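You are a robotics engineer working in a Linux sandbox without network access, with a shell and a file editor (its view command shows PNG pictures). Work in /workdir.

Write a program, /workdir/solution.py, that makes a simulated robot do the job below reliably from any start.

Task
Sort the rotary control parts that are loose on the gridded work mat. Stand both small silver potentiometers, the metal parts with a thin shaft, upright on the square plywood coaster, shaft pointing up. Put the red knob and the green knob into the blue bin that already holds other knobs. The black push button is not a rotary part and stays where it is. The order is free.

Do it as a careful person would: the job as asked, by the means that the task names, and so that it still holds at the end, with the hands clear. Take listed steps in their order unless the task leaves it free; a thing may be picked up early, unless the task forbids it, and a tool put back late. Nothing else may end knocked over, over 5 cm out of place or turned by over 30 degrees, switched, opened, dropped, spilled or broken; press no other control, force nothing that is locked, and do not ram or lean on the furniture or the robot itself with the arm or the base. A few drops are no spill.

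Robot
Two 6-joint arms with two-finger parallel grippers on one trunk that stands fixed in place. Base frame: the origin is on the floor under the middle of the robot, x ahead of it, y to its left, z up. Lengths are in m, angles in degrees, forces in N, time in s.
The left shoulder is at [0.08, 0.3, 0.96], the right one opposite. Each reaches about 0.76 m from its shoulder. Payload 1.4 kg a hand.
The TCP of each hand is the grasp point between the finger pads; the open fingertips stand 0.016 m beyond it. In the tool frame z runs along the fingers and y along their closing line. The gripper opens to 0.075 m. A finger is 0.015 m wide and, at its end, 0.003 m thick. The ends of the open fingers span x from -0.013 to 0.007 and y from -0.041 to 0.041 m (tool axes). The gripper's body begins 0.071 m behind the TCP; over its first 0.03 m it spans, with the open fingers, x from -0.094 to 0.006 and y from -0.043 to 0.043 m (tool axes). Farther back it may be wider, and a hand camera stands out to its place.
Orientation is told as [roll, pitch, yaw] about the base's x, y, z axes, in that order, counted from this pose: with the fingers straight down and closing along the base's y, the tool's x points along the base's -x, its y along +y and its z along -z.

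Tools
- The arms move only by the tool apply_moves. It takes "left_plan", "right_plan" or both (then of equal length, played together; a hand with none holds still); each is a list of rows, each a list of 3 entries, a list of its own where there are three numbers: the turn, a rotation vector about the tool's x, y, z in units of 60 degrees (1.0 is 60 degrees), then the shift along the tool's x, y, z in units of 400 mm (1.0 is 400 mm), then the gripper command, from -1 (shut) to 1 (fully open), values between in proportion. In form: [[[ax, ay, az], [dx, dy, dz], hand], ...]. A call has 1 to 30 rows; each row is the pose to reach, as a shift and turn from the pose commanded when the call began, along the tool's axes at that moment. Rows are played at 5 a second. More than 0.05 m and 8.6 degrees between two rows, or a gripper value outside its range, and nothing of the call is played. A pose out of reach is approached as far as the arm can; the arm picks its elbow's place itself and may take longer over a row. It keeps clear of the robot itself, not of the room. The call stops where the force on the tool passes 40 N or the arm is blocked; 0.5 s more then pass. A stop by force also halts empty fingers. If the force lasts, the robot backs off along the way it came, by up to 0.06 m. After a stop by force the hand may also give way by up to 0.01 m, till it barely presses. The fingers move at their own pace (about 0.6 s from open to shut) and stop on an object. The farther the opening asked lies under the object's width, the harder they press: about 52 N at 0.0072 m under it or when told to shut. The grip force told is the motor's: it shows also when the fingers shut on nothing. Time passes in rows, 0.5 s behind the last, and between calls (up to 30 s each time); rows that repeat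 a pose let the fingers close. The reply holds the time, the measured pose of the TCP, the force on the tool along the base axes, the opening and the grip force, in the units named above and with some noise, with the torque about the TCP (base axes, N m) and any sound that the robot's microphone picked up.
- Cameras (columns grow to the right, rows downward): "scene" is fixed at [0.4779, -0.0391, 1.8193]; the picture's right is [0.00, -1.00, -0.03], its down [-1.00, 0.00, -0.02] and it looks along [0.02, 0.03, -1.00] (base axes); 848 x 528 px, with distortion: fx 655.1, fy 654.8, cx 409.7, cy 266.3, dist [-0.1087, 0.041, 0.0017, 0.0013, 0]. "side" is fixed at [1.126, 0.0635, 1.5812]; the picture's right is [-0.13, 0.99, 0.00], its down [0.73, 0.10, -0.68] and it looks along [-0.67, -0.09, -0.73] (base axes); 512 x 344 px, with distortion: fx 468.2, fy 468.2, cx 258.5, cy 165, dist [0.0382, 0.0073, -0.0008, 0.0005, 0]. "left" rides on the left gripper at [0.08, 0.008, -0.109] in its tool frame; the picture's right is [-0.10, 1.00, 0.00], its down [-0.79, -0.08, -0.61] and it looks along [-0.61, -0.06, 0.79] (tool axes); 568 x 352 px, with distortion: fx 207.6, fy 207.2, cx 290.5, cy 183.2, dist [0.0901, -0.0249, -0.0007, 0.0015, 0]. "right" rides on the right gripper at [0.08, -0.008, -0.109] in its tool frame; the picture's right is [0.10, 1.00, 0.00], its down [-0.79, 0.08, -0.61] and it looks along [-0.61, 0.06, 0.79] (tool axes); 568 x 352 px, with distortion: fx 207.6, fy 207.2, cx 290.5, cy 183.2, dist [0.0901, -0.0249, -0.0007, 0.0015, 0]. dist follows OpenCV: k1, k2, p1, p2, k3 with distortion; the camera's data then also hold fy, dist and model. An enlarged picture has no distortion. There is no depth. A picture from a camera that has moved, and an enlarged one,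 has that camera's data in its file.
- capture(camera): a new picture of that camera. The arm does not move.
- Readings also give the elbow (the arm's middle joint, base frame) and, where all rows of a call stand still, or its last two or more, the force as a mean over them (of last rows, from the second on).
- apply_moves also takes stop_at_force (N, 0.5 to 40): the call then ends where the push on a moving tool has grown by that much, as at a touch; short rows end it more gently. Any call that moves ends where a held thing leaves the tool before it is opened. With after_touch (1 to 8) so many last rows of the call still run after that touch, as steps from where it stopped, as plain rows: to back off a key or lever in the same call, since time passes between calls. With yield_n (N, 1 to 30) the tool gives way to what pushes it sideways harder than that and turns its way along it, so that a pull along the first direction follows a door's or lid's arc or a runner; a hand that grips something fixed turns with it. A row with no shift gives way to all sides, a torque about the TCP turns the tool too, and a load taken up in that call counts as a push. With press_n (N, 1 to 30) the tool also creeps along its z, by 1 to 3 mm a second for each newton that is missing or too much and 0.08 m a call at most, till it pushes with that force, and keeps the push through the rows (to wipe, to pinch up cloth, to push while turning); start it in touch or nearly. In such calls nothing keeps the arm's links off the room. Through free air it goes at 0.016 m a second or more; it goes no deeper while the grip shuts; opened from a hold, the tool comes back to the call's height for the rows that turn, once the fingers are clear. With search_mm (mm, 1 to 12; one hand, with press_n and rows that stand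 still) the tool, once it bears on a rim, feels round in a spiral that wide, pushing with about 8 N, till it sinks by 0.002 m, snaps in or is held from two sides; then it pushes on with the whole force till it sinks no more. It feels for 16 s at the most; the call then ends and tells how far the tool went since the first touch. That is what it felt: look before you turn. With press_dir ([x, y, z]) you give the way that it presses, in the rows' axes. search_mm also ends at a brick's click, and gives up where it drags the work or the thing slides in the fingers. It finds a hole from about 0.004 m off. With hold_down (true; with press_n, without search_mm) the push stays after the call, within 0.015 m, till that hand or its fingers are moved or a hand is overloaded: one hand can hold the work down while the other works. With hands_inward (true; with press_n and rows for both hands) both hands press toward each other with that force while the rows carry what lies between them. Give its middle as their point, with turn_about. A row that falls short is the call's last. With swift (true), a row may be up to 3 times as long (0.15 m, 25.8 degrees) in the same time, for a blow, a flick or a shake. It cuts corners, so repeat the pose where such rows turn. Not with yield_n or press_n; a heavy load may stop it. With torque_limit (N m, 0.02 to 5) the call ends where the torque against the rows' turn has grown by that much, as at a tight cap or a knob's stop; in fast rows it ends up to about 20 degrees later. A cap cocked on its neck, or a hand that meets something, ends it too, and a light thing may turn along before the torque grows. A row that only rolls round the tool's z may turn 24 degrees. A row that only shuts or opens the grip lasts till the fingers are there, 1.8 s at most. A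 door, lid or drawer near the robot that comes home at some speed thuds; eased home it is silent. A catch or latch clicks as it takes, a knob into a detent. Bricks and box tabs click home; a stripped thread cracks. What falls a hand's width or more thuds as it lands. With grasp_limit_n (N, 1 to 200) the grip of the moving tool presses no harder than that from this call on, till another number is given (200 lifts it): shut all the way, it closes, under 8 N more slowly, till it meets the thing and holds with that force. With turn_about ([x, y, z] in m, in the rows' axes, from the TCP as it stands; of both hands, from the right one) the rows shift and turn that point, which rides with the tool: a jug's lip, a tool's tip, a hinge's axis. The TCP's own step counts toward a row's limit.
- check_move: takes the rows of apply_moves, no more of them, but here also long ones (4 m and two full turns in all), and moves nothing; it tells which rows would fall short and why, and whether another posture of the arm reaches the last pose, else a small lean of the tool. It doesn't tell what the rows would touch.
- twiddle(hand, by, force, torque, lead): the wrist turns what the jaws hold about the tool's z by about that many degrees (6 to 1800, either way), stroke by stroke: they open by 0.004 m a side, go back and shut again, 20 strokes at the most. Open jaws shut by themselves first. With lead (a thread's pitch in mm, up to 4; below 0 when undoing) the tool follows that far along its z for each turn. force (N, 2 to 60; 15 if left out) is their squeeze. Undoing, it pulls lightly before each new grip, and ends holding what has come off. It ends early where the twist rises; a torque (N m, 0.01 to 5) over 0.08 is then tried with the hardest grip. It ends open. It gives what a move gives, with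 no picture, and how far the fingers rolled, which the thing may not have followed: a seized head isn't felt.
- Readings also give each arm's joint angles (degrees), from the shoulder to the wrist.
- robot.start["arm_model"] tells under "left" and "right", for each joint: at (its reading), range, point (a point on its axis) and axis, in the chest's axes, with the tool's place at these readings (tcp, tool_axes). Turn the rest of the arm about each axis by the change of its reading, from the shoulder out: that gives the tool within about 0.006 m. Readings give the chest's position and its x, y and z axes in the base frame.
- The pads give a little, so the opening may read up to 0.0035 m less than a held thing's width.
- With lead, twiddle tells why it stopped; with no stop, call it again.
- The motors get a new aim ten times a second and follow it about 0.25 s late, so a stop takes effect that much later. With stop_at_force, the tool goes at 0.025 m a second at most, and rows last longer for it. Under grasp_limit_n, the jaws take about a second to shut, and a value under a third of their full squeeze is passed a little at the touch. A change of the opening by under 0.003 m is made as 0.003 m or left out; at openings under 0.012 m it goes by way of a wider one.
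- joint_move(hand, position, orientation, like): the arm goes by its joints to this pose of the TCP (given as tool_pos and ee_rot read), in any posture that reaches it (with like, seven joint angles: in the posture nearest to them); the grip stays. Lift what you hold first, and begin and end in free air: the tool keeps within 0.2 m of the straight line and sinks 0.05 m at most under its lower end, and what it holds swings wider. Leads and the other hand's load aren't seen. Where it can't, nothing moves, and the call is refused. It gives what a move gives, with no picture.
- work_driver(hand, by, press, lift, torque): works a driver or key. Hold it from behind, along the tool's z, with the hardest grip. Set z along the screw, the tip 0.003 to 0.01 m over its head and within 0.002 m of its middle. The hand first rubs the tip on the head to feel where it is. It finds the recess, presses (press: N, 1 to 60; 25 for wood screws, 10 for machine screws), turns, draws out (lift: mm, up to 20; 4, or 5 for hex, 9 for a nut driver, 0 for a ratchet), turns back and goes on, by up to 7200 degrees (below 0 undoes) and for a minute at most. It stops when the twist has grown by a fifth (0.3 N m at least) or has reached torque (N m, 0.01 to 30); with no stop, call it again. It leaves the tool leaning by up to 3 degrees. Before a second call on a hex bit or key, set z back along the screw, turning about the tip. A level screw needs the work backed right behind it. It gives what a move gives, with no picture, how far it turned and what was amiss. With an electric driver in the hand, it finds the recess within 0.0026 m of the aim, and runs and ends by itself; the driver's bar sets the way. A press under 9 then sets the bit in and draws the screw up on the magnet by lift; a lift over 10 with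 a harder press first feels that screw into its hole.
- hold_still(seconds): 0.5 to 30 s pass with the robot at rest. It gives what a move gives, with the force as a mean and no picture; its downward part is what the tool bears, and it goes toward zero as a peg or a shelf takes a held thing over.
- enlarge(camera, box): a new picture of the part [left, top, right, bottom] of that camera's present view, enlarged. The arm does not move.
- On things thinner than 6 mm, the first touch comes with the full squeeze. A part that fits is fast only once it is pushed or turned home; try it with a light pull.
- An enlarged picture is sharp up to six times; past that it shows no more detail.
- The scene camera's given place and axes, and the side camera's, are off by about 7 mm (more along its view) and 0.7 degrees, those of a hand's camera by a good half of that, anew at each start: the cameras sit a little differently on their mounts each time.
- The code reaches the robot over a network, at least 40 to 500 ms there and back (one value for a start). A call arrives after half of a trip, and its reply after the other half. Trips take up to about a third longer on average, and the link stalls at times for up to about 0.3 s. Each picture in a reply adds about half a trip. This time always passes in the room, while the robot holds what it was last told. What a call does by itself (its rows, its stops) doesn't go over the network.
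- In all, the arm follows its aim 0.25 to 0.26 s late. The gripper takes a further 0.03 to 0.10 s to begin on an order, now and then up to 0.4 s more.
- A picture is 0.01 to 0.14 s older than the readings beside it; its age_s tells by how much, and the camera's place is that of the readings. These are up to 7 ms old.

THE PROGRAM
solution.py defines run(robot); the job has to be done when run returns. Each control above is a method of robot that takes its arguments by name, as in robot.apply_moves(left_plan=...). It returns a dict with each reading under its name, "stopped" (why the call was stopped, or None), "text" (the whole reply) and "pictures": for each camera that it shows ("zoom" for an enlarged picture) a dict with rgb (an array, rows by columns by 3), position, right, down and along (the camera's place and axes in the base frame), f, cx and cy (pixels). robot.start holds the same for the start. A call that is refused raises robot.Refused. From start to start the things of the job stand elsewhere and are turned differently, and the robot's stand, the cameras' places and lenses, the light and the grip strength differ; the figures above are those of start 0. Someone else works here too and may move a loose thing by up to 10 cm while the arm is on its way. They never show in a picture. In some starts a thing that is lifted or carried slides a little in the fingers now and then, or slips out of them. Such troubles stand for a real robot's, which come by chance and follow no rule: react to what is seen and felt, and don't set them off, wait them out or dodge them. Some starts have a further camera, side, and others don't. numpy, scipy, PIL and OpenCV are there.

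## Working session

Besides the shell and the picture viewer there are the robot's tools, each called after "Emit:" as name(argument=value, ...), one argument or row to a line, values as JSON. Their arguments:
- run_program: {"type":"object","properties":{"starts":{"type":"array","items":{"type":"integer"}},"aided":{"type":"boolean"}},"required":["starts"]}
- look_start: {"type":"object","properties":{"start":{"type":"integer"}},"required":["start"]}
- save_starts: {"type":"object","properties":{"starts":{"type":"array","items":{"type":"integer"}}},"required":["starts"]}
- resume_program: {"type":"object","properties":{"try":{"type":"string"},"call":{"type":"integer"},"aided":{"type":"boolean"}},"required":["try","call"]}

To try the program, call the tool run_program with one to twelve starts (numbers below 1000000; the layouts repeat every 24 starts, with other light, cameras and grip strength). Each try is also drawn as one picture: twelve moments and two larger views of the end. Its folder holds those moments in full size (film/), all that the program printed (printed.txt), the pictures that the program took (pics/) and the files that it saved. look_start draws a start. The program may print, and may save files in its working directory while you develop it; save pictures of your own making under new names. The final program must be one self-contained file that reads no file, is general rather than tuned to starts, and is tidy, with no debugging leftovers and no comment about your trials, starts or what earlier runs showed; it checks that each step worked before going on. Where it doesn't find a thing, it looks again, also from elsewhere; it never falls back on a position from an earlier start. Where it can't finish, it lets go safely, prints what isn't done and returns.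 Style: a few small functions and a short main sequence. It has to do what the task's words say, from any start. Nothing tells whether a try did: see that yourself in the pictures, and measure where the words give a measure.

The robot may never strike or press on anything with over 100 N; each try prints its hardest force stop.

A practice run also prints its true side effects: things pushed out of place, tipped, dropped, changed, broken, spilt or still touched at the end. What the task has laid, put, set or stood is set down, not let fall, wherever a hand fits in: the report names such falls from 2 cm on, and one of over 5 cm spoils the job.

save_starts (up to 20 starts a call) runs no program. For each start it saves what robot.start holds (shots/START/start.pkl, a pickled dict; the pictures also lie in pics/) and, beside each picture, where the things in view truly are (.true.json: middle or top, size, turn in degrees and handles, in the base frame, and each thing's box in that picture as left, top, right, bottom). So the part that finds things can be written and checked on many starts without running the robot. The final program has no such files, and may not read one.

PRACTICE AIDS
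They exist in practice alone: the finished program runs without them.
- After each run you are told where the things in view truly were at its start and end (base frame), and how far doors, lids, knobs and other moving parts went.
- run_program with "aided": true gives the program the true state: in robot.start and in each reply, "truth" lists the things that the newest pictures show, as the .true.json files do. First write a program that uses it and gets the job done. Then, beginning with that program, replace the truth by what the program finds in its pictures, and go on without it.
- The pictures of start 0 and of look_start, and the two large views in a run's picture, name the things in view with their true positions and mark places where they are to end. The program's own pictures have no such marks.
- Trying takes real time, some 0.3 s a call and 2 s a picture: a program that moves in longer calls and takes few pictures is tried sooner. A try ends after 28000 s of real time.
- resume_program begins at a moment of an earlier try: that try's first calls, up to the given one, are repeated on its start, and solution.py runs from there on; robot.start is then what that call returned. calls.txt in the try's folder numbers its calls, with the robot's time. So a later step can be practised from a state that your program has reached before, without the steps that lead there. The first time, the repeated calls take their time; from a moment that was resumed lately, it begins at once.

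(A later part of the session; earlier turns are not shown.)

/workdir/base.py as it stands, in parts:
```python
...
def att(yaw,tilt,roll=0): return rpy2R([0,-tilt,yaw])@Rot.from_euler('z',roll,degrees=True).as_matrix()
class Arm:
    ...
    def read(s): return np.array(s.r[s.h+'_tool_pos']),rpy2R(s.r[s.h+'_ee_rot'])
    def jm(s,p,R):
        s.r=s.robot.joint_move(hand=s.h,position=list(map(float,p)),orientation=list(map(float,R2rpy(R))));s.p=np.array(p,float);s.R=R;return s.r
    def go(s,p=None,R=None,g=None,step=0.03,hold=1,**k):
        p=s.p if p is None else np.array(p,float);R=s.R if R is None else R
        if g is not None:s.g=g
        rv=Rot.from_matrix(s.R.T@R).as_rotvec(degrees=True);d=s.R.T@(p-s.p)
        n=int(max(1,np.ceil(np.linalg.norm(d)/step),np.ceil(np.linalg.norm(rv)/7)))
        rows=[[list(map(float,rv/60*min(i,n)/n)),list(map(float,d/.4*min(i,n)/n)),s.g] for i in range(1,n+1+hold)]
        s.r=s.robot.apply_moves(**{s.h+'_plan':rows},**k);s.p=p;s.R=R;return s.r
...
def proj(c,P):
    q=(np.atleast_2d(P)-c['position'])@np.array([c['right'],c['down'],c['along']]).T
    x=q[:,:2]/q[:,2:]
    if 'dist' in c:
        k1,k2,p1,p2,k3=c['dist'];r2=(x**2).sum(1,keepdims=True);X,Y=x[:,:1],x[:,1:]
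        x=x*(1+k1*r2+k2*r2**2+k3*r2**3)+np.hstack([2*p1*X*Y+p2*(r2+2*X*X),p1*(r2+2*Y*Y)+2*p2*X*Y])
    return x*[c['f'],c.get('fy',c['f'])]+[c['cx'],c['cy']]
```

```bash
cd /workdir
cat > v2.py <<'E'
from base import *
ims=[]
for st in (0,18,20,23):
    tr,log,S=pickle.load(open(f'runs/007_start{st}/log.pkl','rb'))
    for l in log:
        if 'fing' not in l:continue
        c=l['fing'];im=(255*(c['rgb'][:,:,::-1]/255.)**.7).astype(np.uint8).copy();p,R=l['read'];w=l['w']/2
        for s in(-1,1):
            P=np.array([[.007,s*w,-.02],[.007,s*w,.016],[.007,s*(w+.003),.016],[.007,s*(w+.010),-.015]])
            cv2.polylines(im,[proj(c,p+P@R.T).round().astype(np.int32)],False,(0,0,255),1)
        ims.append(im[:300,40:540])
cv2.imwrite('viz/z.png',np.vstack([np.hstack(ims[i*4:i*4+4]) for i in range(4)]))
E
python3 v2.py
```

```text
(no output)
```

View /workdir/viz/z.png

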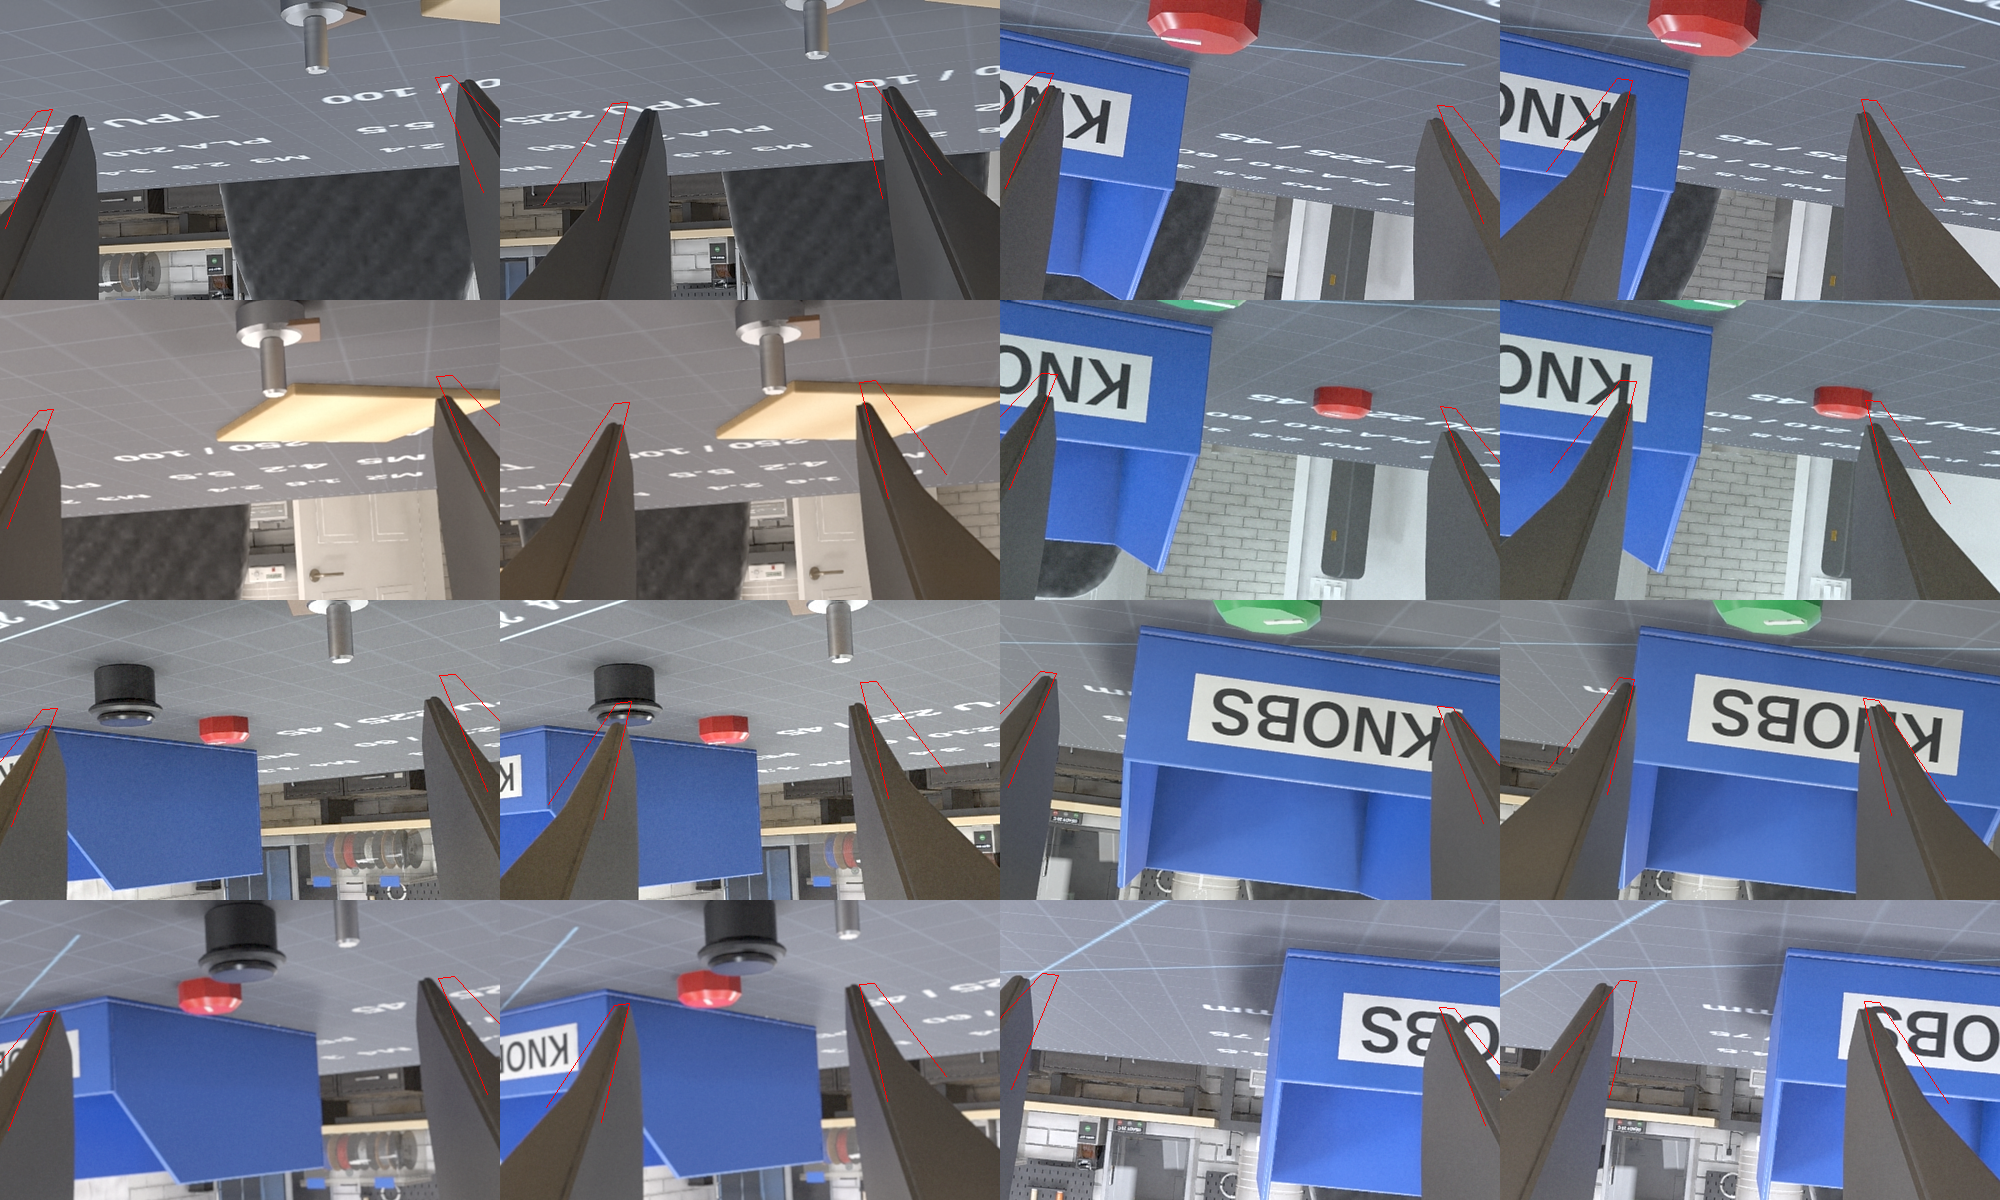

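```bash
cd /workdir; cat > plan0.py <<'E'
from base import *
import json
np.set_printoptions(suppress=True,linewidth=200)
MAT=.813
def block(x,y,z,step=.008):
    g=[np.linspace(a,b,int(np.ceil((b-a)/step))+1) for a,b in(x,y,z)]
    P=np.stack(np.meshgrid(*g,indexing='ij'),-1).reshape(-1,3)
    lo,hi=P.min(0),P.max(0)
    return P[((P==lo)|(P==hi)).sum(1)>=2]
def hand_points(w,sg):
    P=[]
    for z in np.r_[np.arange(.016,-.07,-.007)]:
        t=np.interp(z,[-.044,-.015,.016],[.025,.010,.003]);xb=np.interp(z,[-.05,-.035,.016],[-.094,-.058,-.007])
        for s in(-1,1):P+=[(x,s*(w/2+y),z) for x in(.007,(xb+.007)/2,xb) for y in(0,t)]
    cam=block((-.011,.011),(-.011,.011),(-.011,.011),.011)@Rot.from_euler('y',-37.7,degrees=True).as_matrix().T+[.089,.009*sg,-.121]
    return np.vstack([P,block((-.094,.007),(-.047,.047),(-.086,-.066),.01),block((-.075,-.013),(-.031,.031),(-.22,-.09),.02),block((-.015,.08),(0,.009*sg) if sg>0 else (-.009,0),(-.129,-.119),.01),cam])
def bend(p,R,sg):
    W=p+R@np.array([-.0437,0,-.1665]);d=W-[.06,.3*sg,.96];r=np.hypot(d[...,0],d[...,1]);z=R[...,:,2]
    a=(z[...,0]*d[...,0]+z[...,1]*d[...,1])/r;n=np.hypot(a,z[...,2])
    return .5162-np.hypot(r-.02-.074*a/n,d[...,2]-.074*z[...,2]/n)
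def sd_bin(P,b,slope=True):
    x,y,z=P[...,0]-b[0],P[...,1]-b[1],P[...,2]-MAT
    wall=np.abs(np.maximum(np.abs(x)-.0935,np.abs(y)-.0635))-.0015
    top=np.maximum(z-.09,(z-.043-(x+.092)*1.1)*.67) if slope else z-np.where(np.abs(y)-.0635>np.abs(x)-.0935,.09,np.where(x>0,.09,.043))
    top=np.where(x<-.092,np.minimum(top,z-.043),top) if slope else top
    return np.where((wall>0)&(top>0),np.hypot(wall,top),np.maximum(wall,top))
def sd_cyl(P,c,r,h):
    a=np.hypot(P[...,0]-c[0],P[...,1]-c[1])-r;b=P[...,2]-MAT-h
    return np.where((a>0)&(b>0),np.hypot(a,b),np.maximum(a,b))
def layout(i):
    th=[]
    for n in('scene','side','left','right'):
        th+=json.load(open(f'shots/{i}/pics/000_{n}.true.json'))['things']
    def get(name,f=lambda t:True):return [np.array(c) for c in dict.fromkeys(tuple(t['centre'][:2]) for t in th if t['name']==name and 'centre' in t and f(t))]
    return dict(pots=get('potentiometer'),knobs=get('molded knob',lambda t:t['foot_top_z'][0]<.8145),inb=get('molded knob',lambda t:t['foot_top_z'][0]>.8145),bin=get('bin for knobs')[0],btn=get('arcade button')[0],co=get('plywood coaster')[0],coyaw=[t['yaw'] for t in th if t['name']=='plywood coaster'][0])
YT=[(y,t) for y in range(-60,61,5) for t in range(0,66,2)]
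RS=np.array([att(y,t) for y,t in YT]);YT=np.array(YT)
def best(L,c,zlow,w,sg,skip,slope=True,margin=.004):
    corner=RS@[.007,0,.016];p=np.r_[c,MAT+zlow]-corner
    ok=np.nonzero(bend(p,RS,sg)>margin)[0]
    if not len(ok):return (-1,0,0)
    H=hand_points(w,sg);P=p[ok,None]+np.einsum('nij,mj->nmi',RS[ok],H)
    d=sd_bin(P,L['bin'],slope);d=np.minimum(d,np.where(H[:,2]<-.05,P[...,2]-MAT,1))
    for o,r,h in [(o,.009,.022) for o in L['pots']]+[(o,.014,.012) for o in L['knobs']]+[(o,.014,.015) for o in L['inb']]+[(L['btn'],.0135,.02)]:
        if not any(o is s for s in skip):d=np.minimum(d,sd_cyl(P,o,r,h))
    d=d.min(1);i=d.argmax();return (round(d[i]*1e3),*YT[ok[i]].tolist())
if __name__=='__main__':
  for i in range(24):
    L=layout(i);o=[]
    for k in L['knobs']:o.append(f"knob L{best(L,k,.002,.042,1,[k])} R{best(L,k,.002,.042,-1,[k])}")
    sg=-1 if L['bin'][1]<0 else 1
    al=L['knobs']
    def bb(dx,z):return max(best(L,L['bin']+[dx,dy],z,.034,sg,al+(L['inb'] if dx<0 else [])) for dy in(-.02,0,.02))
    print(i,L['bin'],' | '.join(o),'floor',bb(0,.005),'+15',bb(0,.02),'top',bb(-.053,.017),'+15',bb(-.053,.032))
E
python3 plan0.py
```

```text
0 [ 0.705 -0.221] knob L(-1, 0, 0) R(42, 0, 38) | knob L(26, -60, 46) R(56, 0, 32) floor (10, 5, 40) +15 (15, 0, 42) top (13, 0, 30) +15 (18, 0, 30)
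1 [ 0.705 -0.186] knob L(53, -15, 34) R(53, -15, 34) | knob L(11, -55, 50) R(8, -40, 52) floor (10, 0, 42) +15 (15, 0, 44) top (12, 0, 32) +15 (17, 0, 32)
2 [ 0.726 -0.08 ] knob L(46, 0, 38) R(46, 0, 38) | knob L(16, -30, 50) R(-1, 0, 0) floor (7, 5, 54) +15 (15, 0, 56) top (6, 10, 42) +15 (11, 0, 44)
3 [ 0.705 -0.241] knob L(21, -45, 48) R(39, 0, 40) | knob L(-13, -40, 60) R(22, -15, 42) floor (11, 0, 40) +15 (15, 0, 42) top (13, 0, 30) +15 (18, 0, 30)
4 [ 0.705 -0.16 ] knob L(21, -50, 48) R(63, 0, 30) | knob L(26, -60, 32) R(26, 60, 44) floor (10, 5, 44) +15 (15, 0, 48) top (12, 0, 32) +15 (16, 0, 34)Traceback (most recent call last):
  File "/workdir/plan0.py", line 49, in <module>
    L=layout(i);o=[]
  File "/workdir/plan0.py", line 35, in layout
    return dict(pots=get('potentiometer'),knobs=get('molded knob',lambda t:t['foot_top_z'][0]<.8145),inb=get('molded knob',lambda t:t['foot_top_z'][0]>.8145),bin=get('bin for knobs')[0],btn=get('arcade button')[0],co=get('plywood coaster')[0],coyaw=[t['yaw'] for t in th if t['name']=='plywood coaster'][0])
                                                                                                                                                                  ~~~~~~~~~~~~~~~~~~~~^^^
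IndexError: list index out of range
```

```bash
cd /workdir; python3 - <<'E'
import re
s=open('plan0.py').read()
s=s.replace("""        th+=json.load(open(f'shots/{i}/pics/000_{n}.true.json'))['things']""","""        th+=json.load(open(f'shots/{i}/pics/000_{n}.true.json'))['things']
        if i%24<16:th+=json.load(open(f'shots/{(i+24)%48 if i<48 else i%24}/pics/000_{n}.true.json'))['things']""")
s=s.replace("for i in range(24):\n    L=layout","for i in range(5,24):\n    L=layout")
open('plan0.py','w').write(s)
E
python3 plan0.py
```

```text
Traceback (most recent call last):
  File "/workdir/plan0.py", line 50, in <module>
    L=layout(i);o=[]
  File "/workdir/plan0.py", line 36, in layout
    return dict(pots=get('potentiometer'),knobs=get('molded knob',lambda t:t['foot_top_z'][0]<.8145),inb=get('molded knob',lambda t:t['foot_top_z'][0]>.8145),bin=get('bin for knobs')[0],btn=get('arcade button')[0],co=get('plywood coaster')[0],coyaw=[t['yaw'] for t in th if t['name']=='plywood coaster'][0])
                                                                                                                                                                  ~~~~~~~~~~~~~~~~~~~~^^^
IndexError: list index out of range
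```

```bash
cd /workdir; python3 - <<'E'
import json
for i in (5,29,9,33):
  for n in('scene','side','left','right'):
    print(i,n,[(t['name'][:9],t.get('centre',t.get('top'))[:2]) for t in json.load(open(f'shots/{i}/pics/000_{n}.true.json'))['things'] if t['name']!='molded knob' and 'cab' not in t['name']])
E
```

```text
5 scene [('potentiom', [0.515, 0.306]), ('plywood c', [0.701, 0.267]), ('potentiom', [0.56, 0.402]), ('bin for k', [0.705, 0.043])]
5 side [('potentiom', [0.515, 0.306]), ('plywood c', [0.701, 0.267]), ('potentiom', [0.56, 0.402]), ('bin for k', [0.705, 0.043])]
5 left [('potentiom', [0.515, 0.306]), ('plywood c', [0.701, 0.267]), ('potentiom', [0.56, 0.402]), ('bin for k', [0.705, 0.043])]
5 right [('potentiom', [0.515, 0.306]), ('plywood c', [0.701, 0.267]), ('potentiom', [0.56, 0.402]), ('bin for k', [0.705, 0.043])]
29 scene [('potentiom', [0.515, 0.306]), ('plywood c', [0.701, 0.267]), ('potentiom', [0.56, 0.402]), ('bin for k', [0.705, 0.043])]
29 side [('potentiom', [0.515, 0.306]), ('plywood c', [0.701, 0.267]), ('potentiom', [0.56, 0.402]), ('bin for k', [0.705, 0.043])]
29 left [('potentiom', [0.515, 0.306]), ('plywood c', [0.701, 0.267]), ('potentiom', [0.56, 0.402]), ('bin for k', [0.705, 0.043])]
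29 right [('potentiom', [0.515, 0.306]), ('plywood c', [0.701, 0.267]), ('potentiom', [0.56, 0.402]), ('bin for k', [0.705, 0.043])]
9 scene [('potentiom', [0.727, 0.233]), ('plywood c', [0.684, 0.357]), ('potentiom', [0.598, 0.4]), ('bin for k', [0.755, 0.012]), ('arcade bu', [0.605, 0.192]), ('gridded w', [0.835, 0.257])]
9 side [('potentiom', [0.727, 0.233]), ('plywood c', [0.684, 0.357]), ('potentiom', [0.598, 0.4]), ('bin for k', [0.755, 0.012]), ('arcade bu', [0.605, 0.192]), ('gridded w', [0.835, 0.257])]
9 left [('potentiom', [0.727, 0.233]), ('plywood c', [0.684, 0.357]), ('potentiom', [0.598, 0.4]), ('bin for k', [0.755, 0.012]), ('arcade bu', [0.605, 0.192]), ('gridded w', [0.835, 0.257])]
9 right [('potentiom', [0.727, 0.233]), ('plywood c', [0.684, 0.357]), ('potentiom', [0.598, 0.4]), ('bin for k', [0.755, 0.012]), ('arcade bu', [0.605, 0.192]), ('gridded w', [0.835, 0.257])]
33 scene [('potentiom', [0.727, 0.233]), ('plywood c', [0.684, 0.357]), ('potentiom', [0.598, 0.4]), ('bin for k', [0.755, 0.012]), ('arcade bu', [0.605, 0.192]), ('gridded w', [0.835, 0.257])]
33 side [('potentiom', [0.727, 0.233]), ('plywood c', [0.684, 0.357]), ('potentiom', [0.598, 0.4]), ('bin for k', [0.755, 0.012]), ('arcade bu', [0.605, 0.192]), ('gridded w', [0.835, 0.257])]
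33 left [('potentiom', [0.727, 0.233]), ('plywood c', [0.684, 0.357]), ('potentiom', [0.598, 0.4]), ('bin for k', [0.755, 0.012]), ('arcade bu', [0.605, 0.192]), ('gridded w', [0.835, 0.257])]
33 right [('potentiom', [0.727, 0.233]), ('plywood c', [0.684, 0.357]), ('potentiom', [0.598, 0.4]), ('bin for k', [0.755, 0.012]), ('arcade bu', [0.605, 0.192]), ('gridded w', [0.835, 0.257])]
```

```bash
cd /workdir; python3 - <<'E'
s=open('plan0.py').read()
s=s.replace("    return dict(pots","    b=np.array([t['top'][:2] for t in th if t['name']=='bin for knobs' and 'top' in t][0])\n    return dict(pots").replace("bin=get('bin for knobs')[0],btn=get('arcade button')[0]","bin=b,btn=b+[-.15,.18]")
open('plan0.py','w').write(s)
E
python3 plan0.py
```

```text
5 [0.705 0.043] knob L(41, 0, 40) R(41, 0, 40) | knob L(10, -60, 52) R(-1, 0, 0) floor (6, 0, 54) +15 (15, 0, 56) top (7, 0, 42) +15 (11, 5, 42)
6 [ 0.685 -0.13 ] knob L(26, -5, 46) R(28, 0, 44) | knob L(32, 40, 42) R(40, 60, 40) floor (10, 5, 40) +15 (15, 0, 48) top (13, 0, 30) +15 (17, 0, 32)
7 [ 0.705 -0.104] knob L(56, -25, 34) R(63, 0, 30) | knob L(36, -35, 42) R(11, 15, 52) floor (8, 5, 48) +15 (15, 0, 48) top (10, 0, 36) +15 (14, 0, 38)
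8 [ 0.716 -0.23 ] knob L(-7, -45, 58) R(11, -40, 50) | knob L(46, -35, 38) R(57, 40, 32) floor (10, 5, 44) +15 (15, 0, 44) top (12, 0, 32) +15 (17, 0, 32)
9 [0.755 0.012] knob L(-7, -20, 58) R(11, 60, 50) | knob L(37, -60, 32) R(5, 25, 54) floor (-1, 0, 0) +15 (-1, 0, 0) top (2, -5, 54) +15 (7, -5, 56)
10 [ 0.705 -0.053] knob L(38, 0, 40) R(38, 0, 40) | knob L(8, -50, 52) R(-13, 20, 60) floor (7, 5, 52) +15 (15, 0, 54) top (7, 0, 42) +15 (12, 0, 42)
11 [ 0.705 -0.253] knob L(-1, 0, 0) R(48, 0, 36) | knob L(22, -55, 46) R(35, -60, 32) floor (11, 0, 40) +15 (15, 0, 40) top (13, 0, 30) +15 (18, 0, 30)
12 [ 0.705 -0.185] knob L(-1, 0, 0) R(38, 0, 40) | knob L(27, 20, 38) R(34, 40, 38) floor (10, 0, 42) +15 (15, 0, 44) top (12, 0, 32) +15 (17, 0, 32)
13 [ 0.716 -0.18 ] knob L(21, -25, 48) R(29, 0, 44) | knob L(11, -40, 52) R(17, 15, 44) floor (10, 5, 44) +15 (15, 0, 46) top (11, 0, 34) +15 (16, 0, 34)
14 [ 0.755 -0.268] knob L(-1, -50, 56) R(56, 0, 32) | knob L(-1, 0, 0) R(33, 0, 42) floor (7, 5, 52) +15 (15, 0, 52) top (8, 0, 40) +15 (13, 0, 40)
15 [ 0.705 -0.047] knob L(22, -60, 46) R(0, 20, 54) | knob L(46, -5, 36) R(49, 0, 36) floor (7, 5, 52) +15 (15, 0, 54) top (7, 0, 42) +15 (11, 0, 44)
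16 [ 0.695 -0.18 ] knob L(41, -20, 40) R(49, 0, 36) | knob L(5, -35, 54) R(10, -20, 52) floor (11, 0, 40) +15 (15, 0, 42) top (13, 0, 30) +15 (18, 0, 30)
17 [ 0.705 -0.201] knob L(27, -25, 44) R(36, 30, 40) | knob L(27, -50, 42) R(26, -40, 40) floor (10, 0, 42) +15 (15, 0, 42) top (13, 0, 30) +15 (17, 0, 32)
18 [ 0.705 -0.234] knob L(16, -60, 50) R(53, 0, 34) | knob L(-25, -35, 64) R(26, 5, 46) floor (11, 0, 40) +15 (15, 0, 42) top (13, 0, 30) +15 (18, 0, 30)
19 [0.705 0.011] knob L(56, 0, 34) R(56, 0, 34) | knob L(21, -35, 48) R(-1, 0, 0) floor (1, -10, 56) +15 (9, -5, 58) top (6, 0, 44) +15 (10, 0, 46)
20 [ 0.705 -0.287] knob L(-1, 0, 0) R(46, 0, 38) | knob L(-1, 0, 0) R(23, -5, 46) floor (11, 0, 40) +15 (15, 0, 40) top (14, 0, 28) +15 (18, 0, 30)
21 [ 0.705 -0.056] knob L(10, -30, 52) R(32, 60, 42) | knob L(31, -55, 44) R(3, 15, 54) floor (7, 5, 52) +15 (15, 0, 54) top (7, 0, 42) +15 (12, 0, 42)
22 [ 0.681 -0.13 ] knob L(35, -55, 40) R(26, -15, 46) | knob L(46, 5, 36) R(11, 35, 52) floor (11, 0, 40) +15 (15, 0, 48) top (13, 0, 30) +15 (18, 0, 30)
23 [ 0.705 -0.256] knob L(-1, 0, 0) R(51, 0, 34) | knob L(-7, -40, 58) R(19, -40, 48) floor (11, 0, 40) +15 (15, 0, 40) top (13, 0, 30) +15 (18, 0, 30)
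```

```bash
cd /workdir
cat base.py > solution.py; cat >> solution.py <<'E'
def run(robot):
    tr=robot.start['truth'];tr=tr['things'] if isinstance(tr,dict) else tr
    D=dict(truth=tr,tiles=[]);A={}
    for h,sg in (('left',1),('right',-1)):
        a=A[h]=Arm(robot,h);a.jm([.30,.38*sg,.94],att(12*sg,10))
    sc=D['scene']=robot.capture(camera='scene')['pictures']['scene']
    G=np.stack(np.meshgrid(np.arange(.48,.82,.02),np.arange(-.42,.5,.02),[.813]),-1).reshape(-1,3);uv=proj(sc,G)
    for x in (0,264,528):
        for y in (0,164,328):
            if ((uv>[x+20,y+15])&(uv<[x+300,y+185])).all(1).any():
                D['tiles'].append(robot.enlarge(camera='scene',box=[x,y,x+320,y+200])['pictures']['zoom'])
    for h,sg in (('left',1),('right',-1)):
        a=A[h];a.go([.47,.25*sg,.93],att(0,25));D[h]=[]
        for g in (1,-.8):
            a.go(g=g,hold=3)
            D[h].append(dict(read=a.read(),w=a.r[h+'_gripper_width'],fing=robot.enlarge(camera=h,box=[205,125,375,230])['pictures']['zoom']))
        D[h][-1]['pic']=robot.capture(camera=h)['pictures'][h]
    pickle.dump(D,open('log.pkl','wb'))
E
ls runs/007_start23/film; grep -n "" runs/007_start23/calls.txt | sed -n '47,56p'
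python3 - <<'E'
import cv2,glob,numpy as np
fs=sorted(glob.glob('/workdir/runs/007_start23/film/*'))
print([cv2.imread(f).shape for f in fs][:2])
E
```

```text
00_0s.png
01_10s.png
02_22s.png
03_28s.png
04_40s.png
05_52s.png
06_65s.png
07_77s.png
08_89s.png
09_95s.png
10_107s.png
11_119s.png
47:47 56.1 s apply_moves
48:48 59.7 s apply_moves
49:49 61.4 s apply_moves
50:50 62.6 s joint_move
51:51 64.5 s apply_moves
52:52 64.9 s capture
53:53 65.6 s enlarge
54:54 67.3 s apply_moves
55:55 67.7 s capture
56:56 68.3 s enlarge
[(400, 640, 3), (400, 640, 3)]
```

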